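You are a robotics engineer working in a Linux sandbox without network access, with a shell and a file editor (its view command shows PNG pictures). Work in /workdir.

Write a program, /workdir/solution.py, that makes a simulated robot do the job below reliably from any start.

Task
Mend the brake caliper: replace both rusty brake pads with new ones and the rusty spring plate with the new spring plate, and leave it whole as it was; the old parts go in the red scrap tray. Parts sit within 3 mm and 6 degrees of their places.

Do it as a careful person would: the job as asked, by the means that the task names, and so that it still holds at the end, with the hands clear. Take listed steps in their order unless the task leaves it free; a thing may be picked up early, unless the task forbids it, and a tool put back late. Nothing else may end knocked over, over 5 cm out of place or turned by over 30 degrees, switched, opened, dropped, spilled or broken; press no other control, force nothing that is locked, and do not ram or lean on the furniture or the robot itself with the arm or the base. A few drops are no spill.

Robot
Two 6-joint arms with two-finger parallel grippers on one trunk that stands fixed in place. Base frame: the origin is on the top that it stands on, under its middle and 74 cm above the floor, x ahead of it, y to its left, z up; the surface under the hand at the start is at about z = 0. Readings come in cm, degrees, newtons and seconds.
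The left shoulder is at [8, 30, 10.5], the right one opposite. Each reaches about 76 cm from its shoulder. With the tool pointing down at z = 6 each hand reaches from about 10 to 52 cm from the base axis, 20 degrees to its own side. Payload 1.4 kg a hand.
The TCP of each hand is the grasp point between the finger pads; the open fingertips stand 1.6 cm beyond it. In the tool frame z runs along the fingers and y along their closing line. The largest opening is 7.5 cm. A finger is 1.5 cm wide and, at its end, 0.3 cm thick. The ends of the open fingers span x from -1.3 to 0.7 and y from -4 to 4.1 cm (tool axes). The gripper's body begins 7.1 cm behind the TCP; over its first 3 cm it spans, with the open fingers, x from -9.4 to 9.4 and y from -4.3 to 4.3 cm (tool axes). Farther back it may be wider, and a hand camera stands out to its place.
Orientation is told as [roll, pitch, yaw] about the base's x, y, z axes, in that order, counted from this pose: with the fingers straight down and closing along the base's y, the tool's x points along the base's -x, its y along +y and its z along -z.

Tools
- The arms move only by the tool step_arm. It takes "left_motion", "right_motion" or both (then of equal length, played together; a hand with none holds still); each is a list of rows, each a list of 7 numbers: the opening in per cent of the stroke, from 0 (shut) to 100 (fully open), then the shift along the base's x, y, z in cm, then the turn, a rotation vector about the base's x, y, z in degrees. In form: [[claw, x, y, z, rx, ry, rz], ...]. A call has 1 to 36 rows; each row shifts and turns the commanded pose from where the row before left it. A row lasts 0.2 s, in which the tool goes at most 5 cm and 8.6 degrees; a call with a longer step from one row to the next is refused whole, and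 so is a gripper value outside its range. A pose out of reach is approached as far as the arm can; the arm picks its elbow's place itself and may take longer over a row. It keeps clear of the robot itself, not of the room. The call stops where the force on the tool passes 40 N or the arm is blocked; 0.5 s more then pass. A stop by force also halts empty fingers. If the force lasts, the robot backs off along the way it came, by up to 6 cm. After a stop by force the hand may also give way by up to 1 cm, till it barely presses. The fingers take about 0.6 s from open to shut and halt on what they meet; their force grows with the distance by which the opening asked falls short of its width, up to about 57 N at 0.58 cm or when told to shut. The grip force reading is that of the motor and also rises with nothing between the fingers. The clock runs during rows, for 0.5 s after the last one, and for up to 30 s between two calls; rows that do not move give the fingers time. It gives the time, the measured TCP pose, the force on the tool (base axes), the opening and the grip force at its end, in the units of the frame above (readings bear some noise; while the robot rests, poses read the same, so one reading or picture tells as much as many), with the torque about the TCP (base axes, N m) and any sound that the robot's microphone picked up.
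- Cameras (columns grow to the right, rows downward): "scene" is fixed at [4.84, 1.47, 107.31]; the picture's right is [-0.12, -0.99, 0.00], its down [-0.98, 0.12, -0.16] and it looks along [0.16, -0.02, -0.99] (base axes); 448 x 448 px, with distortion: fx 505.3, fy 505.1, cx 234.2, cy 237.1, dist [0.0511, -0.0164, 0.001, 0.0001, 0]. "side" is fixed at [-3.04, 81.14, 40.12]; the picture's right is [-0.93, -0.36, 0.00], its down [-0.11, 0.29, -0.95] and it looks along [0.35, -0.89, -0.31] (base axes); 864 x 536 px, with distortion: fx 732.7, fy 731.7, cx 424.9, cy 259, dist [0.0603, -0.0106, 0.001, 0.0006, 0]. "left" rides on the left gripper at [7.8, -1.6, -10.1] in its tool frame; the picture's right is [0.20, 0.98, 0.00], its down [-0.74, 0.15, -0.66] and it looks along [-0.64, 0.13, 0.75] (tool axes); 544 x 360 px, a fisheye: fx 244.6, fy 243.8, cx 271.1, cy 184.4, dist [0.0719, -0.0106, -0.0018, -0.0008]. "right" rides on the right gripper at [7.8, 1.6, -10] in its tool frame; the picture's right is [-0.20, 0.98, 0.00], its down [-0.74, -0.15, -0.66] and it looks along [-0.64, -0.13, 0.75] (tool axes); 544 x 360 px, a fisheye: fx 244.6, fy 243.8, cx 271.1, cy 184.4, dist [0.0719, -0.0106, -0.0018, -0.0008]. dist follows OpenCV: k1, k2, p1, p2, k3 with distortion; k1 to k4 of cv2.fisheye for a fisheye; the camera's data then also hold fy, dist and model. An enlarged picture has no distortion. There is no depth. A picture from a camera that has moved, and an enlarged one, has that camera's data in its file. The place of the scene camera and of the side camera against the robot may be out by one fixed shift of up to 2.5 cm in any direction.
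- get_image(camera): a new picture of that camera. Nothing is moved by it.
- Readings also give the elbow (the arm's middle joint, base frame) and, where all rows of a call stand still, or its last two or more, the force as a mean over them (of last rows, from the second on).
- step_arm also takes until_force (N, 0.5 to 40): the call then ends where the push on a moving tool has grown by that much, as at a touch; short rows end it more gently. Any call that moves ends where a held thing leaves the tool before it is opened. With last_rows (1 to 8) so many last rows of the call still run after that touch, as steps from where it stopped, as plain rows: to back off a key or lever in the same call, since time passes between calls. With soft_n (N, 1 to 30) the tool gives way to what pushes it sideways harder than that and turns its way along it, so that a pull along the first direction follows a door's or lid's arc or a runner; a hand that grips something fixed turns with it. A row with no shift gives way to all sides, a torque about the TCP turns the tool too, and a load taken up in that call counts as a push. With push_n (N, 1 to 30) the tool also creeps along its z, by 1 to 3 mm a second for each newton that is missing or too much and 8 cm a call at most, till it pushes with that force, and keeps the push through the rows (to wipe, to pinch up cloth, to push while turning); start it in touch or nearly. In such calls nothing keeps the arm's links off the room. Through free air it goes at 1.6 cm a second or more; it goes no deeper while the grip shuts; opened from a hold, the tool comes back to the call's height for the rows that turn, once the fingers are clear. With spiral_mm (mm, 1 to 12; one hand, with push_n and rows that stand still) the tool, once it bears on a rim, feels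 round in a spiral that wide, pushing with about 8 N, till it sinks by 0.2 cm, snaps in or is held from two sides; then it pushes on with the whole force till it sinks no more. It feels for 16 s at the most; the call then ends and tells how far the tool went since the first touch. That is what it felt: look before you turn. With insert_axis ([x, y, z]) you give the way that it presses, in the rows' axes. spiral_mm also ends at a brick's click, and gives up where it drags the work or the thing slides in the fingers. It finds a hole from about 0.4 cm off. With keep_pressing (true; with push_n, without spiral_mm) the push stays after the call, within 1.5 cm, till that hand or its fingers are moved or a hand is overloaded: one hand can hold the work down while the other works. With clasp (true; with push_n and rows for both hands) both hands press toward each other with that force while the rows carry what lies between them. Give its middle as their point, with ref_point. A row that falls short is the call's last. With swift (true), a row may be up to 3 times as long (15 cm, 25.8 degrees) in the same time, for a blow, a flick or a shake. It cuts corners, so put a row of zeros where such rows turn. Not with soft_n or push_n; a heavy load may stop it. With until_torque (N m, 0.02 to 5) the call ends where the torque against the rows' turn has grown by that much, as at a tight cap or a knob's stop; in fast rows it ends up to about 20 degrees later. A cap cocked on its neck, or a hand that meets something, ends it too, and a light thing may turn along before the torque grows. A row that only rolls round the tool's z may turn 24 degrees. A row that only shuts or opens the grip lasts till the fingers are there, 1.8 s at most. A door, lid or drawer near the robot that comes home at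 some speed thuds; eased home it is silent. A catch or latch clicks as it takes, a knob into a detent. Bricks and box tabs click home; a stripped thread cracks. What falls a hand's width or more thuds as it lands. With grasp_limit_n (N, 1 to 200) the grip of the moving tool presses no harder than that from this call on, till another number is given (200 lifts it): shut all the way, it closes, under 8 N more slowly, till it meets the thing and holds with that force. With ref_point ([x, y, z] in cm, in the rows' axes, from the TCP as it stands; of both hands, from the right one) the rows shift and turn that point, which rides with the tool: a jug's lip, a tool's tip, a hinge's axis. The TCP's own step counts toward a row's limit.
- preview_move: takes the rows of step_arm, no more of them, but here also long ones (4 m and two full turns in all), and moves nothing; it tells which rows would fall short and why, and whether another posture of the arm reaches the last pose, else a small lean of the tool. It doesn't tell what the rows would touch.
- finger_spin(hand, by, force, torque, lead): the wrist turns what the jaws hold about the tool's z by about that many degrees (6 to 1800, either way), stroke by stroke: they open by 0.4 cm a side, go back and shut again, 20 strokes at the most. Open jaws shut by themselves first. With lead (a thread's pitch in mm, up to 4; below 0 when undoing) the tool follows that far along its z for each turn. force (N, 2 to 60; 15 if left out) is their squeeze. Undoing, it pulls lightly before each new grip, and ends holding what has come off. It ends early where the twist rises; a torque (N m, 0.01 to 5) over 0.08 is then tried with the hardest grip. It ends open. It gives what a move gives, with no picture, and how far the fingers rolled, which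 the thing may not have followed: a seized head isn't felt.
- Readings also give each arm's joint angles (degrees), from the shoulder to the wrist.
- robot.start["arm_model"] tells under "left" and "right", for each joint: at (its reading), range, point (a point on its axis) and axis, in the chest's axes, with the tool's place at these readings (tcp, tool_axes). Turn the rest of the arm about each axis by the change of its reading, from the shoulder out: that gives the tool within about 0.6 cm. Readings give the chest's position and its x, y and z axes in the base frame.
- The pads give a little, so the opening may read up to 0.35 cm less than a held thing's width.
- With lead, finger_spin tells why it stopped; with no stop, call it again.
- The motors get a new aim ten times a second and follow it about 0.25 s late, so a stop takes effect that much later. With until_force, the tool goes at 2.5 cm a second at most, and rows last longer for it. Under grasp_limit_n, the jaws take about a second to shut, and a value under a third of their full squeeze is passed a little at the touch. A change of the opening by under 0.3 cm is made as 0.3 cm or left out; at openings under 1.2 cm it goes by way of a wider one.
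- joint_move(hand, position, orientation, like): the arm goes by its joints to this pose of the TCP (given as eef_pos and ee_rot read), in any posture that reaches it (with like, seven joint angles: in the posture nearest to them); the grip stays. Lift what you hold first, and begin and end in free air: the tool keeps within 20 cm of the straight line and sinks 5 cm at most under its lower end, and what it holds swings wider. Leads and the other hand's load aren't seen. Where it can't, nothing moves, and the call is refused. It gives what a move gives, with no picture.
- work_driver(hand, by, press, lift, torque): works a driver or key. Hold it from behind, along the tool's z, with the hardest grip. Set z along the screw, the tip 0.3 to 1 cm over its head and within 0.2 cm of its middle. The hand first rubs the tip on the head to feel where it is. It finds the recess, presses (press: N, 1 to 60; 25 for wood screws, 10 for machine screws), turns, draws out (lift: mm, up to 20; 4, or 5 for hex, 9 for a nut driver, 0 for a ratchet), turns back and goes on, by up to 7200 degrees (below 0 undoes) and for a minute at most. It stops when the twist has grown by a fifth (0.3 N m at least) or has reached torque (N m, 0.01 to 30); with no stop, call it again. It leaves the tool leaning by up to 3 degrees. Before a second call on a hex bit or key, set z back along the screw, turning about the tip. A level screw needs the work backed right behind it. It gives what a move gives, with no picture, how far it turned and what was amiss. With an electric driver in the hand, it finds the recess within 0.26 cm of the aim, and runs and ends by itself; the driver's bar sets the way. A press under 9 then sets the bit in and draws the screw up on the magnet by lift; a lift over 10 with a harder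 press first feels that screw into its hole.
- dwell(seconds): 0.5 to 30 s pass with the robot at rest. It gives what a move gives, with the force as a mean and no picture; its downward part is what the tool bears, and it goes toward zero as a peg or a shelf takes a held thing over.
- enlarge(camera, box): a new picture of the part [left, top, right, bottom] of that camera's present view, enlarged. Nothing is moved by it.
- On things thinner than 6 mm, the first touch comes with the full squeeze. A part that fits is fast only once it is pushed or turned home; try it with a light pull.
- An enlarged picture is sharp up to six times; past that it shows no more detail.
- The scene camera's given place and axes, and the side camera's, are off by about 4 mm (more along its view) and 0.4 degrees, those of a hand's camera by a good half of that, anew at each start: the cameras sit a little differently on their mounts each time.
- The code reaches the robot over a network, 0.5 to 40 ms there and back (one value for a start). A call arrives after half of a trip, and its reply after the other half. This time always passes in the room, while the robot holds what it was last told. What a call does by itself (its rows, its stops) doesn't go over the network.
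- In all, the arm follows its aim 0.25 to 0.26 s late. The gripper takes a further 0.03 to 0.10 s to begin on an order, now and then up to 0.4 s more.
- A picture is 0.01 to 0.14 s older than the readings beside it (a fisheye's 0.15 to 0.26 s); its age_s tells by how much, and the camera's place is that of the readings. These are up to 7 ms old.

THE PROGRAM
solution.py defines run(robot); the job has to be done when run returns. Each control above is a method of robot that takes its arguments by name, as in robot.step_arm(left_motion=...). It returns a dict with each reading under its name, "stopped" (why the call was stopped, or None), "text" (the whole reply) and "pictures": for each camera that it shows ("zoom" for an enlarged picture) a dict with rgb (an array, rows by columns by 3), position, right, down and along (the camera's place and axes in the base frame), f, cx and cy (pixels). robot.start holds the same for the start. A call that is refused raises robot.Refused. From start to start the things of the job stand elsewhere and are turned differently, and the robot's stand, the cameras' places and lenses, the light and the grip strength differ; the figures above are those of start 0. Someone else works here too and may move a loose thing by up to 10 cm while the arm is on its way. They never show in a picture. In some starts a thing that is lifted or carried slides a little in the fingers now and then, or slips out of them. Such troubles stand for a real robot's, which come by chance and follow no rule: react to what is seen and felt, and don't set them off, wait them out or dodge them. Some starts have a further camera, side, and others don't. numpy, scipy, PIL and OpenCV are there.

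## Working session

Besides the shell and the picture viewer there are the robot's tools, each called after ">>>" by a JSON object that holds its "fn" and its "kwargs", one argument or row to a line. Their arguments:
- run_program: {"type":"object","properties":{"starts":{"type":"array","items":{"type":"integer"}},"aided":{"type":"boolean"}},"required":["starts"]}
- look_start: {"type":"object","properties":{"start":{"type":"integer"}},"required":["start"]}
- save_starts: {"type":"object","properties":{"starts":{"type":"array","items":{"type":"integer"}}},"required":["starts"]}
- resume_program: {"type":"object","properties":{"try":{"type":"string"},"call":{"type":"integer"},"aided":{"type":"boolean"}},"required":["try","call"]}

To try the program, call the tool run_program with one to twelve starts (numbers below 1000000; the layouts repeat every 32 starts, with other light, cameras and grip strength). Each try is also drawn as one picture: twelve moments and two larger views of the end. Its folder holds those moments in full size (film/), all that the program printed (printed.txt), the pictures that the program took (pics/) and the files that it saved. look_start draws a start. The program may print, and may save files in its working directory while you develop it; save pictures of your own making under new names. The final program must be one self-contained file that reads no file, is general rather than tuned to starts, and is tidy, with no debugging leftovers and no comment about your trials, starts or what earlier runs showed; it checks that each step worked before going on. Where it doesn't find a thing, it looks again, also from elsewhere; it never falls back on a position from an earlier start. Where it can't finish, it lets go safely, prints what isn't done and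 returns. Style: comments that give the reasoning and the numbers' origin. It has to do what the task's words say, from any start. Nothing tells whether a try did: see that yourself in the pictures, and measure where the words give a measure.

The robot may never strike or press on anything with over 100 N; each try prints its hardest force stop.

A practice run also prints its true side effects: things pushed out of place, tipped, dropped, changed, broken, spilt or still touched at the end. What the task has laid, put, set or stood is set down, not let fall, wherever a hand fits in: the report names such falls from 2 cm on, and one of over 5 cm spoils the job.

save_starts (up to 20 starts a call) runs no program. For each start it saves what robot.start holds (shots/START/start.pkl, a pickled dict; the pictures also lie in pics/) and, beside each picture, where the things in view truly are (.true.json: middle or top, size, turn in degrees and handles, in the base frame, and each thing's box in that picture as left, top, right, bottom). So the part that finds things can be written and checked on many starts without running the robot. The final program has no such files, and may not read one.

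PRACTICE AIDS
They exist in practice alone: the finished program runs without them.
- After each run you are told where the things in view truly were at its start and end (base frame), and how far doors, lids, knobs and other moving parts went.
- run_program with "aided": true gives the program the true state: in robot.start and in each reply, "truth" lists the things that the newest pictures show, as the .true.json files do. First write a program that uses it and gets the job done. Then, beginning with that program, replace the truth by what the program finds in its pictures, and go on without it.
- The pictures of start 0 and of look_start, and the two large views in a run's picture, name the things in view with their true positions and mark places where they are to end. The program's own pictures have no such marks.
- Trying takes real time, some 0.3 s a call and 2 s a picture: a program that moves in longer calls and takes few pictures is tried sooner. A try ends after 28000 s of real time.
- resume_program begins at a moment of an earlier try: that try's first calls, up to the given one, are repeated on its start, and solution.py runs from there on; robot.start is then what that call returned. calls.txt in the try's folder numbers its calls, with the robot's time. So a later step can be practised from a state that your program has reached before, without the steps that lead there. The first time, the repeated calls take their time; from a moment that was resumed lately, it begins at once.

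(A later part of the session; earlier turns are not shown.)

```bash
cd /workdir && cat src/i_sight.py src/j_hand.py
```

```text
# ---------------------------------------------------------------------------
# Looking
# ---------------------------------------------------------------------------

# Where an arm looks over the bench from: its bearing, and how far the camera is turned, both toward the other arm.
LOOKOUTS = [(-20, 80), (55, -80), (25, 0), (10, 80), (20, -80), (65, 0), (-20, 0), (50, 80), (-40, -80)]
SEEN_AT = {YELLOW: 5, BLUE: 4, RED: 2, RUST: 1, STEEL: 1}  # about the height of what shows a thing's colour
SEEN = 0.3  # a right fit has 0.4 to 0.7 of its edges in the picture, a wrong one up to about 0.25


class Eyes:
    """An arm with its camera, the fixed cameras, and what they have shown of the things on the bench."""

    def __init__(self, robot, side, bench):
        self.arm, self.bench, self.things, self.caliper = Arm(robot, side), bench, bench.things, bench.caliper
        self.plan = Planner(self.arm, self.things)
        self.stands = [Stand(robot, name) for name in ("scene", "side") if name in robot.start["pictures"]]
        self.bare = np.zeros(GRID.shape[:2], bool)  # where the bench was seen to be free

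    def lookout(self, bearing, spin):
        """A pose near the arm's foot that is higher than all things on the bench."""
        inward = -np.sign(self.arm.real.base[1])
        return flat(*self.arm.real.base[:2], inward * bearing) @ tool((22, 0, 28), 0, 32) @ turn(z=-inward * spin)

    def park(self):
        self.plan.go(self.lookout(-52, 0))

    def around(self, *sought):
        """All else that may show in a picture."""
        if self.plan.held:
            self.plan.held.put(self.arm.T @ self.plan.grip)
        others = [(t.shape, t.T) for t in self.things if t not in sought and t.T is not None]
        return others + hand_shapes(self.arm.T, self.arm.width)

    def own(self, camera):
        """What of the robot may show to a camera."""
        return self.plan.fixed + ([] if camera is self.arm else [(arm_shape(self.arm), np.eye(4))])

    def picture(self, thing, margin=0.0):
        self.around()
        box = block(GREY, *zip(thing.shape.low - margin, thing.shape.high + margin))[0][1]
        return self.arm.picture(apply(thing.T, box if margin else thing.shape.corners))

    def fit(self, pic, thing, slack, prior, guess=None):
        return Fit(pic, thing.shape, thing.T if guess is None else guess, self.around(thing), slack, prior)

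    def sweep_at(self, camera, thing, spot, slack):
        """The fit of a thing, with what sits in it, that rests any way near a spot; None if it is not there."""
        riders = [t for t in self.things if t.carrier is thing]
        shape = Shape(thing.shape.solids + sum((placed(t.shape.solids, t.offset) for t in riders), []))
        reach = (slack + 0.8 * shape.radius) * np.array([-1, 1])
        pic = camera.picture(block(GREY, spot[0] + reach, spot[1] + reach, (0, shape.high[2]))[0][1])
        prior = [1, 1, 0.3, 0.6, 0.6, 6] if camera.aligned else [2, 2, 1.5, 3, 3, 6]
        turns = 360 if riders or isinstance(thing, Part) else 180
        fit = sweep(pic, shape, thing.rests, turns, spot, self.around(thing, *riders) + self.own(camera), slack, prior)
        # Of the many poses tried, some suit by chance, and the more so the fewer edges they have in view.
        if fit and fit.score > SEEN - 0.02 + 2 / np.sqrt(fit.count + 1) and norm(apply(fit.T, shape.middle)[:2] - spot) < 2 * slack:
            return fit
        return None

    # -- things whose places are nearly known

    def sight_caliper(self, slack=0.25):
        """Set the arm's calibration right by a look at the caliper; gives the picture if that worked."""
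        caliper, guess = self.caliper, self.caliper.T
        if slack > 2:
            rough = self.sweep_at(self.arm, caliper, guess[:2, 3], 2 * slack)
            guess = min((rough.T @ M for M in caliper.twins), key=lambda T: norm(gap(T, caliper.T)[3:])) if rough else guess
        pic = self.picture(caliper, slack if slack > 1 else 0)
        fit = self.fit(pic, caliper, min(slack, 1.5), doubt([slack] * 3 + [3 * slack] * 3, move(z=6)), guess)
        if fit.score < SEEN or fit.count < 200 or not self.arm.learn(pic, fit, True):
            return None
        change = flat(*self.arm.error[MARK]) @ inv(caliper.T)
        for thing in self.things:
            if thing.carrier is None and thing.T is not None:
                thing.put(change @ thing.T)
        return pic

    def sight(self, thing, slack):
        """Set right the place of a thing that rests on something level; tells whether it is there."""
        pic = self.picture(thing, slack) if thing.shape.radius < 15 else self.arm.picture()
        fit = self.fit(pic, thing, slack, doubt([slack, slack, 0.15, 0.5, 0.5, 8], inv(thing.T) @ pose(thing.middle())))
        there = fit.score > SEEN and fit.count > 40
        if there:
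            thing.put(fit.T, thing.carrier)
        return there

    def sight_held(self):
        """Set right how the held part lies in the fingers, between which it can slide and swivel."""
        part, pinch = self.plan.held, move(z=1.0)
        prior = doubt([0.3, 0.03, 0.3, 0.2, 5, 0.2], inv(self.plan.grip) @ pinch)
        for margin, swivel, enough in ((0.5, 24, SEEN), (4, 96, SEEN + 0.1)):
            pic, fits = self.picture(part, margin), []
            for angle in sorted(range(-swivel, swivel + 1, 8), key=abs):
                guess = self.arm.T @ pinch @ turn(y=angle) @ inv(pinch) @ self.plan.grip
                fits.append(self.fit(pic, part, 0.6 if fits or margin > 1 else 0.25, prior, guess))
                if fits[0].score > 0.55:
                    break
            fit = max(fits, key=lambda f: f.score * (f.count > 40))
            if fit.score > enough:
                self.plan.grip = inv(self.arm.T) @ fit.T
                self.arm.burden = part.weight, apply(self.plan.grip, part.shape.middle)
                return

    # -- things whose places are not known

    def views(self):
        """The cameras to search with, in turn; the arm moves on before each of its views."""
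        self.park()
        yield from self.stands
        for lookout in LOOKOUTS:
            if self.plan.reaches(self.lookout(*lookout)):
                yield self.arm

    def spot(self, camera, pic, thing):
        """Whether a wide picture shows a thing. It must stand on bare bench, as the leaflet has drawings of it."""
        size, before = 1.1 * thing.shape.radius, thing.T
        thing.put(None)
        for seed in TopView(pic, SEEN_AT[thing.colour], self.around() + self.own(camera)).seeds(thing.colour, size)[:3]:
            fit = self.sweep_at(camera, thing, seed, 2 + 0.45 * size)
            if fit and pic.inside(pic.project(apply(fit.T, thing.points))).mean() > 0.8:
                thing.put(fit.T)
                if TopView(pic, 0, self.around() + self.own(camera)).bareness(2 * size + 2)[cell_of(thing.middle())] > 0.3:
                    return True
                thing.put(None)
        thing.put(before)
        return False

    def examine(self, thing):
        """Set right from nearby the place of a thing that was seen from afar."""
        T = self.plan.vantage(thing.middle(), 20)
        fit = T is not None and self.plan.reaches(T) and self.sweep_at(self.arm, thing, thing.middle()[:2], 3)
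        if fit:
            thing.put(fit.T)

    def seek(self, *things, least=1):
        """Find things on the bench, in view after view, and note on the way where the bench is bare."""
        missing = list(things)
        for count, camera in enumerate(self.views(), 1):
            pic = camera.picture()
            missing = [thing for thing in missing if not self.spot(camera, pic, thing)]
            if camera.aligned:
                self.bare |= TopView(pic, 0, self.around() + self.own(camera)).clear()
            if count >= least and not missing:
                break
        if missing:
            raise Trouble("not found: " + ", ".join(thing.name for thing in missing))
        for thing in things if self.arm.aligned else ():
            self.examine(thing)

    # -- parts that have fallen or been moved

    def ground(self):
        """The cells where a part can have come to lie: the bare bench, the things on it and the gaps between."""
        cells, level = self.bare.copy(), np.dstack([GRID, np.zeros(GRID.shape[:2])])
        for thing in (self.caliper, self.bench.tray, self.bench.holder):
            cells |= thing.spans(level)
        spread = ndimage.distance_transform_edt(~cells) < 8 / CELL
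        return ndimage.distance_transform_edt(spread) > 8 / CELL

    def viewpoints(self, target, away):
        """Poses from which to see a place: from above, then from sides as far apart as can be had."""
        # Beyond the ground stands the leaflet, which rises by 1.4 cm a cm to a height of 26 cm.
        clutter = np.minimum(1.5 * CELL * ndimage.distance_transform_edt(~self.ground()), 28)
        poses = [self.plan.facing(target, away + more, spin, out, aside) for more in (0, 5, -5)
                 for out in (-4, 8, 20, 32, 44) for spin in (0, 45, -45, 90, -90) for aside in (0, 15, -15, 30, -30)]
        poses = [T for T in poses if T is not None and all(
            (P[:, 2] > clutter[cell_of(P)]).all() for P in [apply(T, hand_points(STROKE))])]
        sights = unit([target - (T @ self.arm.eye)[:3, 3] for T in poses])
        apart = np.full(len(poses), 0.6)  # radians; more gives no better depth, and more is hidden
        while poses and apart.max() > 0.1:
            k = np.argmax(apart - 0.4 * sights[:, 2] * (apart > 0.1))
            yield poses[k]
            apart = np.minimum(apart, np.linalg.norm(sights - sights[k], axis=1))

    def looks(self, part, spot, close):
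        """Clues to a part from pictures of a place from three sides, close ones or wide ones."""
        # What has fallen may stand on top of the caliper.
        spot = np.r_[spot[:2], np.interp(norm(spot[:2] - self.caliper.T[:2, 3]), (6, 16), (8, 2))]
        looks, box = [], spot + block(GREY, (-7, 7), (-7, 7), (-2, 3))[0][1]
        for _ in itertools.islice(filter(self.plan.reaches, self.viewpoints(spot, 15 if close else 23)), 3):
            for thing in () if looks else self.things:  # it may have knocked its neighbours aside
                if thing.carrier is None and thing not in (part, self.caliper) and norm(thing.middle() - spot) < 20:
                    self.sight(thing, 1.5)
            looks.append(Clues(self.arm.picture(box if close else None), self.around(part), spot, self.ground()))
        return looks

    def leads(self, part):
        """Places where a part may be: where it has been of late, and what catches the eye near there."""
        spots = [apply(T, part.shape.middle) for T in (part.T, *reversed(part.trail))]
        spot, ground, size = spots[0], self.ground(), 1.1 * part.shape.radius

        def noticed(looks):
            hunted = [apply(T, part.shape.middle) for T in Hunt(looks, part).by_colour(spot, 26)] if looks else []
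            seeds = [p for look in looks for p in TopView(look.pic, 1, look.known).seeds(part.colour, size)]
            seeds = [p for p in seeds if norm(p - spot[:2]) < 30 and ground[cell_of(p)]]
            return hunted[:1] + seeds[:2] + hunted[1:len(looks) ** 2]

        yield spot
        yield from noticed(self.looks(part, spot, False))
        yield from spots[1:]
        for camera in self.views():
            yield from noticed([Clues(camera.picture(), self.around(part) + self.own(camera), spot, ground)])

    def fallen(self, part):
        """A part's pose, lowered until it meets the bench or a thing."""
        obstacles, T = self.plan.obstacles(part), part.T
        for _ in range(80):
            P = apply(move(z=-0.5) @ T, part.points)
            if min(P[:, 2].min(), distance(P, obstacles, 1)) > 0:
                T = move(z=-0.5) @ T
        return T

    def find(self, part):
        """The pose of a part, however it lies."""
        part.put(self.fallen(part), part.carrier)
        searched = []
        likely = [part.T, *part.trail, *(self.caliper.T @ part.seat @ pose(shift) for shift in part.shifts())]
        for spot in self.leads(part):
            if all(norm(spot[:2] - p) > 4 for p in searched):
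                searched.append(spot[:2])
                looks = self.looks(part, spot, True)
                score, T = Hunt(looks, part).best(spot, likely) if len(looks) > 1 else (0, None)
                if score > SEEN + 0.08:
                    return T
        raise Trouble(f"the {part.name} was not found")

    # -- calibration

    def calibrate(self):
        """Learn the errors of the arm and the fixed cameras from views of the caliper, and where the pins' heads are."""
        views = [(18, 0, 22, 0), (15, -50, 25, 15), (13, -95, 28, 0), (13, -40, 45, -15), (13, 40, 45, 15),
                 (13, 95, 28, 0), (13, 50, 25, -20), (11, 0, 15, 0), (12, 0, 25, 30), (12, 0, 25, -30)]
        caliper, good, heads = self.caliper, 0, np.zeros(2)
        self.arm.error[MARK] = *caliper.T[:2, 3], yaw_of(caliper.T)
        caliper.put(flat(*self.arm.error[MARK]))
        for view in views:
            T = self.plan.vantage(apply(caliper.T, (0, 0, 5)), *view)
            if T is not None:
                self.plan.go(T)
                pic = self.sight_caliper([3, 1.5, 1.5, 1.2, 0.6][min(good, 4)])
                good += pic is not None
                for k, M in enumerate(caliper.twins if pic else []):
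                    others = [(caliper.shape, caliper.T), *hand_shapes(self.arm.T, self.arm.width)]
                    fit = Fit(pic, HEADS, caliper.T @ M, others, 0.1, doubt([0.05] * 3 + [0.2] * 3))
                    heads[k] += (fit.score - SEEN) * fit.count
        if good < 6:
            raise Trouble("the arm could not be calibrated on the caliper")
        self.arm.error[MARK][2] += 180 * heads.argmax()
        caliper.put(flat(*self.arm.error[MARK]))
        self.arm.aligned = True
        self.park()
        for stand in self.stands:
            fit = self.sweep_at(stand, caliper, caliper.T[:2, 3], 6)
            stand.aligned = fit is not None
            if stand.aligned:
                stand.shift = pose(apply(caliper.T, (0, 0, 5)) - apply(fit.T, (0, 0, 5)))
        self.stands = [stand for stand in self.stands if stand.aligned]


# ---------------------------------------------------------------------------
# Taking hold, setting down and letting go
# ---------------------------------------------------------------------------

def first(options, what):
    for option in options:
        return option
    raise Trouble(f"there is no room to {what}")


def free_side(T):
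    """The way along which the open fingers of a tool at T come and go: upward, but in their own plane."""
    return unit(UP - T[2, 1] * T[:3, 1])


def parting(T, width):
    """The opening that lets a thing go; where it lies on the lower finger, it has to fall past that."""
    return STROKE if abs(T[2, 1]) > 0.45 else min(width + 1.5, STROKE)


def landing(T, width):
    """The tool's pose T, lifted as far as keeps the hand off the bench when it lets go."""
    return move(z=max(0.15 - apply(T, hand_points(parting(T, width)))[:, 2].min(), 0.05)) @ T


class Hand(Eyes):
    def __init__(self, robot, side, bench):
        super().__init__(robot, side, bench)
        self.tried = []  # the tool's poses at makeshift grasps so far, so that a failed one is not repeated

    def at(self, T):
        """The tool's pose that has the held thing at T."""
        return T @ inv(self.plan.grip)

    def held_pose(self):
        return self.arm.T @ self.plan.grip

    def close_on(self, part, grasp, way):
        """Come in to a grasp from the shift 'way' off it, and shut."""
        arm, goal = self.arm, part.T @ grasp.T
        arm.settle(pose(way) @ goal, 0.12)
        if not arm.push(arm.T, goal[:3, 3] - arm.T[:3, 3], 1.5, 0.4):
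            raise Trouble(f"the fingers met something at the {part.name}")
        arm.jaws(0)
        if not max(grasp.thickness - 0.35, EMPTY) < arm.width < grasp.thickness + 0.15:  # the finger pads give a little
            arm.jaws(grasp.opening)
            raise Trouble(f"the fingers missed the {part.name}")
        # Shutting centres the part and lays its faces on the fingers; the rest of the miss stays.
        off = gap(np.eye(4), inv(arm.T) @ goal) * (1, 0, 1, 0, 1, 0)
        self.plan.held, self.plan.grip = part, twist(off) @ turn(z=grasp.askew) @ inv(grasp.T)
        arm.burden = part.weight, apply(self.plan.grip, part.shape.middle)
        part.trail.append(part.T)
        part.put(self.held_pose())

    def let_go(self, opening, way):
        """Open and draw back by the shift 'way'."""
        self.plan.held, self.arm.burden = None, (0.0, np.zeros(3))
        self.arm.jaws(opening)
        self.arm.glide(self.plan.eased(pose(way) @ self.arm.T))

    def lift(self, least=0.0):
        """Take the hand and its load out from among the things, upward or at the slant that frees them best."""
        arm, start, obstacles = self.arm, self.arm.T, self.plan.obstacles()
        P = apply(start, self.plan.moving(arm.width, self.plan.load()))

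        def room(shift):
            return distance(P + shift, obstacles, 1.0)

        ways = [UP] + [unit(rot((0, 0, yaw)) @ (slant, 0, 1)) for slant in (0.4, 1, 2) for yaw in range(0, 360, 45)]
        way = max(ways, key=lambda w: sum(min(room(k * w), 0.1) for k in (0.5, 1, 2, 3, 5)) + 3 * w[2])
        length = next((k for k in np.arange(least, 9, 0.5) if room(k * way) > 0.7), 9)
        # Feel for a catch at each step. Where the wrist must tip, it does so in the plane of the caliper's pads.
        for k in np.linspace(0, length, int(np.ceil(length / 0.8)) + 1)[1:]:
            goal = self.plan.eased(pose(k * way) @ start, axis=self.caliper.T[:3, 0])
            arm.play([arm.angles(goal)])
            if gap(arm.T, goal)[:3] @ way > (0.3 if arm.force @ way < -15 else 0.7):
                raise Trouble("the hand is caught")

    # -- taking a part from wherever it lies

    def can_take(self, part, T, grasp, margin=3, room=0.3):
        """Whether the hand gets to a grasp of the part at pose T and can shut, and brushes nothing on the way."""
        goal = T @ grasp.T
        if goal[2, 2] > -0.4 or apply(goal, hand_points(grasp.opening))[:, 2].min() < 0:
            return False
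        way = [pose(k * free_side(goal)) @ goal for k in (0, 1.3, 2.6)]
        for M, width in [(goal @ turn(z=-grasp.askew), grasp.thickness + 0.2)] + [(M, grasp.opening) for M in way]:
            if min(distance(apply(M, hand_points(width)), [(part.shape, T)], 1),
                   distance(apply(T, part.points), hand_shapes(M, width), 1)) < 0.03:
                return False
        return (self.plan.allows(way, grasp.opening, [part], room=room, margin=margin)
                and self.plan.allows([goal], grasp.thickness, [part], room=0.05, margin=margin))

    def holds(self, part, T, wanted, margin=3):
        """Those of the grasps by which the part can be taken from pose T, each with the twin of T that it needs."""
        return ((T @ M, grasp) for grasp in wanted for M in part.twins if self.can_take(part, T @ M, grasp, margin))

    def handhold(self, part, wanted):
        """A wanted grasp, or else the one that leads to the handiest way of setting the part down."""
        for option in self.holds(part, part.T, wanted):
            return option

        def flaw(option):
            """The hand should point down and have its fingers level, both now and with the part upright."""
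            goal, grasp = option[0] @ option[1].T, option[1]
            again = sum(np.abs(goal - T).max() < 0.7 for T in self.tried)
            return grasp.flaw + again + goal[2, 2] + 0.5 * abs(goal[2, 1]) + 0.7 * grasp.T[2, 2]

        options = sorted(((part.T @ twin, grasp) for twin in part.twins for grasp in part.makeshift), key=flaw)
        free = []
        for room in (0.3, 0.1):
            free += itertools.islice((o for o in options if self.can_take(part, *o, room=room)), 30)
        onward = (o for lay in part.lays for o in free if any(self.places(part, inv(o[1].T), o[1].thickness, lay, wanted)))
        T, grasp = first(itertools.chain(onward, free), f"reach the {part.name}")
        self.tried.append(T @ grasp.T)
        return T, grasp

    def pick(self, part, wanted):
        T, grasp = self.handhold(part, wanted)
        side, self.arm.opening = free_side(T @ grasp.T), grasp.opening
        part.put(T, part.carrier)
        self.plan.go(self.plan.eased(pose(4.5 * side) @ T @ grasp.T))
        if not self.sight(part, 1.0):
            raise Trouble(f"the {part.name} is not where it was")
        self.close_on(part, grasp, 2.6 * side)
        self.lift(3)

    # -- setting down

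    def clearings(self, part):
        """Bare places within easy reach; the best, with room around and beyond them for the hand, come first."""
        base, share, obstacles = self.arm.real.base[:2], mean_over(self.bare, 13), self.plan.obstacles(part)

        def merit(p):
            bare = 20 * share[cell_of(p)] + 12 * share[cell_of(p + 11 * unit(p - base))]
            return bare + distance(np.array([(*p, 1)]), obstacles, 11) - 0.05 * norm(p - self.caliper.T[:2, 3])

        spots = [p for p in GRID[::6, ::6].reshape(-1, 2) if abs(norm(p - base) - 30) < 6 and share[cell_of(p)] > 0.75]
        return sorted(spots, key=merit, reverse=True)

    def places(self, part, grip, width, lay, wanted):
        """Where the part, held so, can be laid in that way and then be taken by a wanted grasp.

        Each place is its pose as it is let go and as it comes to lie.
        """
        start, end = part.lay(*lay)
        goal = landing(start @ inv(grip), width)
        if goal[2, 2] > -0.4 or (goal @ grip)[2, 3] > start[2, 3] + 0.8:
            return
        if wanted and lay[0]:  # from another resting pose, the next grasp has to be one that sets it upright
            wanted = [grasp for grasp in part.makeshift if grasp.T[2, 2] < -0.45 and grasp.flaw < 0.2]
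        load = apply(grip, part.points)
        for spot in self.clearings(part)[:16]:
            facing = self.plan.bearing(spot) - np.degrees(np.arctan2(-goal[1, 0], -goal[0, 0]))
            for more in (0, 30, -30, 60, -60, 90, -90, 120, -120, 150, -150, 180):
                M = flat(*spot, facing + more)
                # With some reach to spare, as things never come to lie just as planned.
                if (self.plan.allows([move(z=z) @ M @ goal for z in (0.3, 3)], width + 2.5, [part], load, margin=6)
                        and (not wanted or any(self.holds(part, M @ end, wanted, margin=8)))):
                    yield M @ start, M @ end

    def set_down(self, start, end, carrier=None):
        """From above, lower the held part to pose 'start' and let go; it is to come to lie at 'end'."""
        arm, part = self.arm, self.plan.held
        self.sight_held()
        goal = landing(self.at(start), arm.width)
        arm.settle(move(z=1.2) @ goal, 0.2)
        arm.push(move(z=1.2) @ goal, -1.2 * UP, 0.6, 0.4)
        part.put(end, carrier)
        self.let_go(parting(goal, arm.width), 3.5 * free_side(goal) + 1.5 * UP)
        if not self.sight(part, 1.8):
            raise Trouble(f"the {part.name} did not stay where it was put")

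    def lay_down(self, wanted=()):
        part, plan = self.plan.held, self.plan
        start, end = first((place for after in (wanted, ()) for lay in part.lays
                            for place in self.places(part, plan.grip, self.arm.width, lay, after)),
                           f"lay the {part.name} down")
        plan.go(move(z=3) @ landing(self.at(start), self.arm.width))
        self.set_down(start, end)
```

```bash
cd /workdir && cat src/k_job.py; cat dev/lib.py; cat dev/state.py; cat dev/drop.py
```

```text
# ---------------------------------------------------------------------------
# The steps of the job. Each can be begun again from wherever a try left its part.
# ---------------------------------------------------------------------------

ROLLS = [turn(x=roll) for roll in (0, 10, -10, 20, -20, 30, -30)]  # the hand may stand at any of these about a pin
PIN_WAY = (move(), move(0.5, 0, 5), move(11))  # a pin that the hand holds: home, from above, and drawn out
TIGHT = 4.0  # a pin sits tight over this much of its way


class Job(Hand):

    # -- parts in the caliper

    def seat(self, part):
        return self.caliper.T @ part.seat

    def misfit(self, part, T):
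        """How far a part at pose T is along its way out of its seat, how far beside that way, and how much turned."""
        middle, out = pose(part.shape.middle), unit(part.way_out)
        off = gap(middle, inv(self.seat(part)) @ part.alike(T, self.seat(part)) @ middle)
        return off[:3] @ out, norm(np.cross(off[:3], out)), norm(off[3:])

    def is_lodged(self, part, T):
        along, beside, turned_by = self.misfit(part, T)
        return along < norm(part.way_out) - 0.3 and beside < 0.7 and turned_by < 10

    def is_home(self, part):
        """By the task's 0.3 cm and 6 degrees."""
        along, beside, turned_by = self.misfit(part, part.T)
        return part.carrier is self.caliper and np.hypot(along, beside) < 0.3 and turned_by < 6

    def sight_lodged(self, part):
        """Set right the place of a part that is in its seat or on its way out of it; tells whether it is there."""
        seat = self.seat(part)
        part.put(seat @ pose(part.way_out / 2))
        pic, fits = self.picture(part, 0.5 + norm(part.way_out) / 3), []
        sizes = [0.5, 0.05, 0.05, 0.5, 0.5, 0.5] if part.shape is PIN else [0.15, 0.15, 0.4, 1.5, 1.5, 1.5]
        for shift in part.shifts():
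            fits.append(self.fit(pic, part, 0.5, doubt(sizes, pose(part.shape.middle)), seat @ pose(shift)))
            if fits[0].score > 0.45:
                break
        fit = max(fits, key=lambda f: f.score)
        part.put(fit.T if fit.score > SEEN else seat, self.caliper)
        return fit.score > SEEN

    def serves(self, part, T, margin):
        """Whether the arm, with the tool at T on a part, reaches all along the part's way in and out."""
        return any(self.plan.allows([self.seat(part) @ M @ roll @ T for M in (move(), pose(part.way_out))],
                                    0, self.things, margin=margin) for roll in (ROLLS if part.shape is PIN else [move()]))

    def suited(self, part):
        return [grasp for grasp in part.proper if self.serves(part, grasp.T, 4)]

    def fetch(self, part):
        """Get a part into the hand by a grasp that suits its seat; if need be, set it down in a handier way first."""
        wanted = self.suited(part)
        for _ in range(4):
            if self.plan.held is None:
                self.pick(part, wanted)
            self.sight_held()
            T = inv(self.plan.grip)
            if any(norm(d[:3]) < 1.2 and norm(d[3:]) < 14 for g in wanted for d in [gap(T, g.T)]) and self.serves(part, T, 1):
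                return
            self.lay_down(wanted)
        raise Trouble(f"the {part.name} could not be turned right")

    def take_out(self, part):
        """Lift a pad or a spring plate out of the caliper, if it is in there."""
        if part.carrier is self.caliper:
            grasp = first(self.suited(part), f"reach the {part.name}")
            self.arm.opening = grasp.opening
            self.plan.go(self.plan.eased(move(z=4.5) @ part.T @ grasp.T))
            self.sight_caliper()
            self.close_on(part, grasp, 2.6 * UP)
            self.lift(3)

    def leave(self, part, opening, way):
        """Let go of a part that has gone into its seat, and see that it sits there."""
        if self.misfit(part, self.held_pose())[0] > 0.7:
            raise Trouble(f"the {part.name} did not go all the way in")
        part.put(self.seat(part), self.caliper)
        self.let_go(opening, way)
        if not (self.sight_lodged(part) and self.is_home(part)):
            raise Trouble(f"the {part.name} does not sit right")

    def share_out_pads(self):
        """The new pads are alike: take them in the order, and to the seats, that need no change of grasp."""
        holder, pads = self.bench.holder, self.bench.pads

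        def arrange(slots, seats):
            for pad, slot, seat in zip(pads, slots, seats):
                pad.carrier, pad.offset, pad.seat = holder, slot, seat

        def merit(plan):
            arrange(*plan)
            direct = 0
            for pad in pads:
                direct += any(self.holds(pad, pad.T, self.suited(pad)))
                pad.put(self.seat(pad), self.caliper)
            return direct

        if all(pad.carrier is holder for pad in pads):
            orders = itertools.permutations([pad.offset for pad in pads]), itertools.permutations(PAD_SEATS)
            arrange(*max(itertools.product(*orders), key=merit))

    def fit_pad(self, pad):
        arm, plan = self.arm, self.plan
        if self.is_home(pad):
            return
        self.share_out_pads()
        self.take_out(pad)
        self.fetch(pad)
        plan.go(self.at(self.seat(pad) @ move(-0.6, 0, 7.4)))
        self.sight_caliper()
        self.sight_held()
        seat = self.seat(pad)
        # In between the bridges, well clear of the wall; then along the wall past the disc's top; then down freely.
        start = self.at(seat @ move(-0.6, 0, 7.0))
        arm.settle(start, 0.1, apply(plan.grip, (0, 0, 0)))
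        if not arm.push(start, -2.5 * UP, 0.5, 0.35):
            raise Trouble("a new pad caught on a bridge")
        arm.push(self.at(seat @ move(-0.6, 0, 4.5)), 0.85 * seat[:3, 0], 0.45, 1.0)
        if not arm.push(self.at(seat @ move(0.25, 0, 4.5)), -1.8 * UP, 0.6, 0.4):
            raise Trouble("a new pad caught on the disc")
        arm.push(self.at(seat @ move(-0.1, 0, 2.7)), -2.8 * UP, 0.6, 0.4)
        self.leave(pad, 2.4, 4.5 * UP)

    def fit_spring(self, spring):
        arm, plan = self.arm, self.plan
        if self.is_home(spring):
            return
        self.take_out(spring)
        self.fetch(spring)

        def over(x, z, roll):
            T = self.seat(spring) @ move(x, 0, z)
            return plan.eased(self.at(T @ turn(y=roll)), T[:3, 3], self.caliper.T[:3, 0])

        plan.go(over(0.35, 5.8, -14))
        self.sight_caliper()
        self.sight_held()
        # It has 0.1 cm of play between the pads' tabs. So it is rolled, goes in with its low side first,
        # and is laid against that tab before the high side follows.
        arm.settle(over(0.35, 5.4, -14), 0.1, apply(plan.grip, (0, 0, 0)))
        for x, z, roll in [(0.35, 4.9, -14), (0.35, 4.35, -14), (0, 4.35, -14), (-0.35, 4.35, -14),
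                           (-0.35, 3.85, -14), (-0.3, 3.35, -14), (-0.1, 2.8, -7), (0, 2.2, 0),
                           (0, 1.6, 0), (0, 1.1, 0), (0, 0.5, 0), (0, -0.1, 0)]:
            goal = over(x, z, roll)
            arm.play([arm.angles(goal)])
            if arm.T[2, 3] - goal[2, 3] > 0.4 and z > 0:
                raise Trouble("the new spring plate caught")
        self.leave(spring, 2.8, 5 * UP)

    # -- pins

    def grip_pin(self, pin):
        """Take hold of the head of a pin that is in the caliper; gives its seat, rolled as the hand stands."""
        roll, grasp = first(((roll, g) for g in pin.pulling for roll in ROLLS
                             if self.plan.allows([self.seat(pin) @ roll @ M @ g.T for M in PIN_WAY],
                                                 g.opening, [pin], room=0.1, margin=10)), "reach a pin")
        pin.put(pin.alike(pin.T, self.seat(pin) @ roll), self.caliper)
        self.arm.opening = grasp.opening
        self.plan.go(pin.T @ PIN_WAY[1] @ grasp.T)
        self.sight_caliper()
        self.close_on(pin, grasp, pin.T[:3, :3] @ (0.2, 0, 2.0))
        return self.seat(pin) @ roll

    def pin_out(self, pin):
        """By how much the held pin stands out of its seat."""
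        return self.misfit(pin, self.held_pose())[0]

    def remove_pin(self, pin):
        if pin.carrier is self.caliper:
            seat = self.grip_pin(pin)
            if self.pin_out(pin) < TIGHT:
                self.arm.drive(self.at(seat)[:3, :3], (0, 0, 0.7), seat[:3, 0], TIGHT + 0.5 - self.pin_out(pin))
            if self.pin_out(pin) < TIGHT - 1:
                raise Trouble("a pin is stuck")
            self.arm.glide(self.at(seat @ move(SHAFT + 2)))
        elif self.plan.held is None:
            if pin.middle()[2] < 1 and any(self.holds(pin, pin.T, pin.proper)):
                return
            self.pick(pin, pin.proper)
        self.sight_held()
        self.lay_down(pin.proper)

    def thread_pin(self, pin):
        """Bring the held pin's tip into its hole; gives its seat, rolled as the hand stands."""
        arm, plan = self.arm, self.plan
        roll = first((roll for roll in ROLLS if plan.allows([self.at(self.seat(pin) @ roll @ M) for M in PIN_WAY],
                                                            3, room=0.05, margin=10)), "put a pin in")
        # The hole is hidden once the pin is in line with it, so the last look is from above.
        plan.go(self.at(self.seat(pin) @ roll @ move(3, 0, 5)))
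        self.sight_caliper()
        seat = self.seat(pin) @ roll
        arm.glide(self.at(seat @ move(SHAFT + 2, 0, 3)))
        self.sight_held()
        arm.glide(self.at(seat @ move(SHAFT + 1.5)))
        for aside, up in [(0, 0), (0, 0.35), (0, -0.35), (0.3, 0), (-0.3, 0), (0, 0.7), (0, -0.7)]:
            start = self.at(seat @ move(SHAFT + 0.7, aside, up))
            arm.settle(start, 0.1, apply(plan.grip, (-SHAFT, 0, 0)))
            if arm.push(start, -2.4 * seat[:3, 0], 0.6, 0.6):
                return seat
        arm.glide(self.at(seat @ move(SHAFT + 1.5)))
        raise Trouble("a pin did not find its hole")

    def fit_pin(self, pin):
        arm = self.arm
        if self.is_home(pin):
            return
        if pin.carrier is self.caliper:
            seat = self.grip_pin(pin)
        else:
            self.fetch(pin)
            seat = self.thread_pin(pin)
        inward, out = -seat[:3, 0], self.pin_out(pin)
        arm.push(self.at(seat @ move(out)), out * inward, 0.7, 0.9)
        R, point = self.at(seat)[:3, :3], apply(self.plan.grip, (1.4, 0, 0))
        force = arm.drive(R, point, inward, self.pin_out(pin) + 0.5)
        # Stay on it for a moment, then ease off, so that the hand does not spring forward when it opens.
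        for share in (0.85, 0.85, 0.1):
            arm.bear(R, share * force * inward, point)
        self.leave(pin, 3.0, seat[:3, :3] @ (0.5, 0, 5))

    # -- the old parts

    def berths(self, part):
        """Ways to lay the held part in the tray: its poses there as it is let go and as it comes to lie.

        The pads go flat to the far wall, where the tipped hand clears the rim, and the spring plate to the
        near one. Only where the floor has no room does a part go on top of another.
        """
        tray, base, is_pad = self.bench.tray, self.arm.real.base[:2], isinstance(part, Pad)
        obstacles, inside = self.plan.obstacles(tray), np.subtract(TRAY_INSIDE, 0.7)
        for height in (0.05, 0.5, 2.0):
            options = []
            for yaw, (rest, tip) in itertools.product(range(0, 360, 15), part.lays[is_pad:]):
                start, end = (flat(0, 0, yaw, TRAY_FLOOR + height) @ T for T in part.lay(rest, tip))
                P, pointing = apply(end, part.shape.corners)[:, :2], (tray.T @ self.at(start))[:3, 2]
                if pointing[2] < -0.5 and pointing[:2] @ unit(tray.T[:2, 3] - base) > 0.1:
                    for spot in itertools.product(*np.linspace(-inside - P.min(0), inside - P.max(0), 8).T):
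                        far = norm(apply(tray.T, (*spot, 0))[:2] - base)
                        cost = 0.2 * abs((yaw + 45) % 90 - 45) + abs(tip) + (-far if is_pad else far)
                        options.append((cost, len(options), move(*spot) @ start, move(*spot) @ end))
            for _, _, start, end in sorted(options):
                goal = self.at(tray.T @ start)
                if (goal[:2, 2] @ unit(goal[:2, 3] - base) > 0.2
                        and distance(apply(tray.T @ end, part.points), obstacles, 0.5) >= 0.5
                        and self.plan.allows([goal, move(z=4) @ goal], parting(goal, self.arm.width), room=0.4, margin=8)):
                    yield start, end

    def scrap(self, part):
        tray = self.bench.tray
        if part.carrier is tray:
            return
        self.take_out(part)
        if self.plan.held is None:
            self.pick(part, part.proper)
        self.sight_held()
        start, end = first(self.berths(part), f"lay the {part.name} in the tray")
        self.plan.go(move(z=4) @ self.at(tray.T @ start))
        if not self.sight(tray, 1.0):
            self.seek(tray)
            raise Trouble("the tray is not where it was")
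        self.set_down(tray.T @ start, tray.T @ end, tray)

    # -- after trouble

    def withdraw(self):
        """Get the hand out into free air, with the part if that is still in it and comes along."""
        arm, part, start = self.arm, self.plan.held, self.arm.T
        if part:
            part.put(self.held_pose())
            with contextlib.suppress(Trouble):
                arm.glide(start, rest=2)
                if not (part.shape is PIN and self.is_lodged(part, part.T)):
                    return self.lift()
            if arm.width > EMPTY:
                arm.glide(start)
            self.let_go(parting(start, arm.width), 4 * free_side(start))
        with contextlib.suppress(Trouble):
            self.lift()

    def relocate(self, part, patient):
        """Find a part again, and note whether it is in the caliper or the tray.

        One that has fallen into the tray is to be taken up and laid there properly, while patience lasts.
        """
        bench, lost_at = self.bench, part.T
        if part.carrier is bench.holder:
            with contextlib.suppress(Trouble):
                self.seek(bench.holder)
        T = part.alike(self.find(part), self.seat(part))
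        P, middle = apply(T, part.shape.corners), apply(T, part.shape.middle)
        floors = [(bench.tray, TRAY_FLOOR), (bench.holder, TRAY_FLOOR), (self.caliper, 1.0)]
        T = part.settled(T, next((level for thing, level in floors if thing.spans(middle)), 0.0))
        in_tray = bench.tray.spans(middle) and P[:, 2].min() < TRAY_RIM
        laid = part.carrier is bench.tray and bench.tray.spans(P).all()
        part.trail.append(lost_at)
        part.put(T, self.caliper if self.is_lodged(part, T) else bench.tray if in_tray and (laid or not patient) else None)

    def persist(self, step, part, tries=8):
        """Do a step. After trouble, see how things stand and begin it again; in the end with a new hold."""
        for attempt in range(tries):
            try:
                if attempt:
                    self.withdraw()
                    if self.plan.held is None:
                        self.relocate(part, patient=attempt < 4)
                    elif attempt % 3 == 0:
                        self.sight_held()
                        self.lay_down(part.proper)
                return step(self, part)
            except Trouble:
                if attempt == tries - 1:
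                    raise

    def stand_back(self):
        """Lay down what is still in the hand, and get clear."""
        for action in (self.withdraw, lambda: self.plan.held and self.lay_down(), self.park):
            with contextlib.suppress(Trouble):
                action()


def begin(robot, bench):
    """Get both arms out of the view, find the caliper, and give the work to the arm that is nearer to it."""
    left, right = Job(robot, "left", bench), Job(robot, "right", bench)
    for job in (left, right):
        job.arm.glide(job.lookout(0, 0), pace=2.5)
        job.park()
    for job, other in ((left, right), (right, left)):
        job.plan.fixed.append((arm_shape(other.arm), np.eye(4)))
    for job in (left, right):
        if bench.caliper.T is None:
            with contextlib.suppress(Trouble):
                job.seek(bench.caliper)
            job.park()
    if bench.caliper.T is None:
        raise Trouble("not found: caliper")
    return min((left, right), key=lambda job: norm(job.arm.real.base - bench.caliper.middle()))


def run(robot):
    bench, job = Bench(), None
    steps = ([("take out", Job.remove_pin, pin) for pin in bench.pins]
             + [("scrap", Job.scrap, part) for part in bench.old]
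             + [("fit", Job.fit_pad, pad) for pad in bench.pads] + [("fit", Job.fit_spring, bench.spring)]
             + [("put back", Job.fit_pin, pin) for pin in bench.pins])
    try:
        job = begin(robot, bench)
        job.calibrate()
        job.seek(bench.tray, bench.holder, bench.spring, least=len(job.stands) + 5)
        for verb, step, part in list(steps):
            try:
                job.persist(step, part)
                steps.remove((verb, step, part))
            except Trouble as trouble:
                if part not in bench.old or part.carrier is bench.caliper or job.plan.held:
                    raise
                print(f"Going on without the {part.name}, which is out of the caliper: {trouble}.")
                bench.things.remove(part)
    except (Trouble, robot.Refused) as trouble:
        print(f"Gave up: {trouble}.")
    if job:
        job.stand_back()
    print("Not done: " + ", ".join(f"{verb} a {part.name}" for verb, _, part in steps) + "." if steps
          else "The caliper is mended, and the old parts are in the tray.")
import glob,pickle,sys,time,json,os
from PIL import Image
for _f in sorted(glob.glob('/workdir/src/*.py')): exec(compile(open(_f).read(),_f,'exec'))
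np.set_printoptions(precision=2,suppress=True,linewidth=170)
def draw(pic,shape,T,others=(),scale=1,img=None,count=2500,col=(0,255,0)):
    e=Edges(pic,shape,T,others,count)
    im=cv2.resize(pic.rgb,None,fx=scale,fy=scale,interpolation=cv2.INTER_CUBIC) if img is None else img
    for u in (e.uv+.5)*scale-.5: im[int(round(u[1])),int(round(u[0]))]=col
    return im
def mont(ims,cols,out='/workdir/dev/m.png'):
    w=max(i.shape[1] for i in ims);h=max(i.shape[0] for i in ims)
    W=np.zeros((h*((len(ims)+cols-1)//cols),w*cols,3),np.uint8)
    for j,i in enumerate(ims): W[(j//cols)*h:(j//cols)*h+i.shape[0],(j%cols)*w:(j%cols)*w+i.shape[1]]=i
    Image.fromarray(W).save(out)
def true_pose(truth,name,k=0):
    t=[x for x in truth if x['name']==name][k]
    return flat(t['centre'][0],t['centre'][1],t['yaw'])
def all_truth(k):
    tr={}
    for f in sorted(glob.glob(f'/workdir/shots/{k}/pics/*.true.json')):
        for x in json.load(open(f))['things']: tr[x['name']]=x
    return tr
DBG=dict(calls=0); log=lambda *a:None
def loadfit(f):
    d=pickle.load(open(f,'rb')); p=Picture.__new__(Picture); p.__dict__=d['pic']
    if p.rgb.ndim<3: p.rgb=cv2.imdecode(p.rgb,1)
    d['pic']=p; d['shape']=eval(d['shape']); d['others']=[(eval(n),M) for n,M in d['others'] if n]; return d
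def loadview(f):
    d=pickle.load(open(f,'rb')); p=Picture.__new__(Picture); p.__dict__=d['pic']; p.rgb=cv2.imdecode(p.rgb,1); return p,[(eval(n),M) for n,M in d['others'] if n]
def loadlooks(f):
    d=pickle.load(open(f,'rb')); out=[]
    for p,known in d['pics']:
        pic=Picture.__new__(Picture); pic.__dict__=p; pic.rgb=cv2.imdecode(pic.rgb,1)
        out.append((pic,[(eval(n),M) for n,M in known if n]))
    d['views']=out; b=Bench(); d['thing']=[t for t in b.things if t.name==d['part']][0]; return d

# ---- development only: the job's state as a file
import pickle, types
class _P(pickle.Pickler):
    def persistent_id(s,o):
        if type(o).__name__ in('_Counted','Mock'): return 'robot'
        if isinstance(o,Shape):
            for n in 'CALIPER HOLDER TRAY PIN OLD_PAD NEW_PAD OLD_SPRING NEW_SPRING PALM FOOT POLE'.split():
                if globals()[n] is o: return n
        if isinstance(o,type) and globals().get(o.__name__) is o: return o.__name__
    def reducer_override(s,o):
        if isinstance(o,Picture) and o.rgb is not None:
            c=copy.copy(o); c.rgb=None; c._features={}; return c.__reduce_ex__(2)
        return NotImplemented
def dump_state(job,f): _P(open(f,'wb'),2).dump(job)
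def load_state(f,robot=None):
    u=pickle.Unpickler(open(f,'rb')); u.persistent_load=lambda n: robot if n=='robot' else globals()[n]; return u.load()

# ---- development only: a test rig that lets go of the part once in each step, to exercise the recovery
DROP=dict(left=None,rng=None,origin=None)
_persist2=Job.persist
def persist(self,step,part,*a):
    if DROP['rng'] is None: DROP['rng']=np.random.default_rng(int(self.arm.lens.rgb.sum()))
    n={'remove_pin':32,'scrap':32,'fit_pad':45,'fit_spring':50,'fit_pin':55}[step.__name__ if step.__name__!='g' else [k for k in('remove_pin','scrap','fit_pad','fit_spring','fit_pin') if getattr(Job,k) is step][0]]
    DROP.update(left=int(DROP['rng'].uniform(0,n)),origin=part.middle())
    return _persist2(self,step,part,*a)
Job.persist=persist
_send=Arm.send
def send(self,steps):
    j=DBG['job']
    if j is None or not self.burden[0] or DROP['left'] is None or (len(steps)<4 and norm(apply(j.held_pose(),j.plan.held.shape.middle)-DROP['origin'])<5): return _send(self,steps)
    k=DROP['left']
    if k>=len(steps): DROP['left']-=len(steps); return _send(self,steps)
    DROP['left']=None; log('  DROP',j.plan.held.name,'#%d'%DBG['calls'])
    for d in reversed(steps[k+3:]): self.aim=nudge(self.aim,-d)
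    f=self.robot.step_arm; key=self.side+'_motion'; rows=[[0.,*map(float,d)] for d in steps[:k+3]]+[[0.]*7]*3
    for r in (k,k+1): rows[r]=[100*(self.width+.9)/STROKE]+rows[r][1:]
    while rows:
        cut=len(rows)%36 or 36; reply=f(**{key:rows[:cut]}); rows=rows[cut:]; self.take(reply)
        if reply['stopped']: self.aim,self.effort=read_pose(reply,self.side),np.zeros(6); break
    self.rested=False
    raise Trouble('test drop')
Arm.send=send
```

```bash
cd /workdir/runs/030_start183 && ls | head -30; ls | wc -l; grep -n "=====\|TROUBLE" log.txt | head -60; grep -n "#21[5-9]" log.txt | head
```

```text
L037_PIN.jpg
L037_PIN.pkl
calls.txt
f001_view.jpg
f001_view.pkl
f002_CALIPER.jpg
f002_CALIPER.pkl
f003_view.jpg
f003_view.pkl
f004_CALIPER.jpg
f004_CALIPER.pkl
f005_CALIPER.jpg
f005_CALIPER.pkl
f006_CALIPER.jpg
f006_CALIPER.pkl
f007_CALIPER.jpg
f007_CALIPER.pkl
f008_CALIPER.jpg
f008_CALIPER.pkl
f009_CALIPER.jpg
f009_CALIPER.pkl
f010_CALIPER.jpg
f010_CALIPER.pkl
f011_CALIPER.jpg
f011_CALIPER.pkl
f012_CALIPER.jpg
f012_CALIPER.pkl
f013_CALIPER.jpg
f013_CALIPER.pkl
f014_CALIPER.jpg
654
1:===== seek caliper #4 9s
8:===== calibrate #10 63s
34:===== seek tray pad holder new spring plate #44 165s
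60:===== remove_pin pin #73 316s
85:===== lay_down  #96 352s
95:===== remove_pin pin #108 379s
118:TROUBLE the move was stopped: stopped in row 2 (left hand): the held thing left the tool; the commanded pose is now the measured one @bear,play,play,send #131
120:===== withdraw #131 414s
121:TROUBLE the part has left the hand @sail,play,play,send #132
124:===== relocate pin #134 417s
131:===== remove_pin pin #143 446s
142:===== lay_down  #155 465s
151:===== scrap rusty spring plate #165 484s
178:===== scrap rusty pad #195 534s
199:===== seek tray #218 569s
211:TROUBLE the tray is not where it was @persist,persist,g,scrap #228
212:===== withdraw #228 639s
214:===== scrap rusty pad #229 642s
227:===== scrap rusty pad #242 669s
249:===== seek tray #266 705s
288:TROUBLE not found: tray @g,scrap,g,seek #313
289:===== withdraw #313 1227s
291:===== scrap rusty pad #314 1228s
296:===== seek tray #320 1248s
335:TROUBLE not found: tray @g,scrap,g,seek #367
336:===== withdraw #367 1745s
338:===== scrap rusty pad #368 1746s
345:===== seek tray #374 1765s
385:TROUBLE not found: tray @g,scrap,g,seek #422
386:===== withdraw #422 2220s
391:===== lay_down  #425 2224s
401:===== scrap rusty pad #436 2235s
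402:===== pick rusty pad  #436 2235s
418:===== seek tray #454 2258s
459:TROUBLE not found: tray @g,scrap,g,seek #503
460:===== withdraw #503 2697s
462:===== scrap rusty pad #504 2698s
467:===== seek tray #510 2711s
506:TROUBLE not found: tray @g,scrap,g,seek #557
507:===== withdraw #557 3105s
509:===== scrap rusty pad #558 3107s
515:===== seek tray #564 3123s
554:TROUBLE not found: tray @g,scrap,g,seek #611
555:===== withdraw #611 3520s
560:===== lay_down  #614 3523s
572:===== scrap rusty pad #626 3537s
573:===== pick rusty pad  #626 3537s
590:===== seek tray #645 3564s
630:TROUBLE not found: tray @g,scrap,g,seek #693
631:===== withdraw #693 3981s
633:===== scrap rusty pad #694 3982s
639:===== seek tray #699 3996s
678:TROUBLE not found: tray @g,scrap,g,seek #746
679:===== stand_back #746 4392s
680:===== withdraw #746 4392s
682:===== lay_down #747 4394s
197:    reaches   travel H [43.56  6.02  4.93] e [-0.15  0.07 -0.05] [ 0.1  0.8 -0.3] f [3. 3. 0.] w 0.47  #216
199:===== seek tray #218 569s
201:    reaches   travel H [-41.62 -10.39  20.11] e [ 0.27 -0.04 -0.17] [-0.2  0.1  0.2] f [-1.  1.  0.] w 0.47  #219
```

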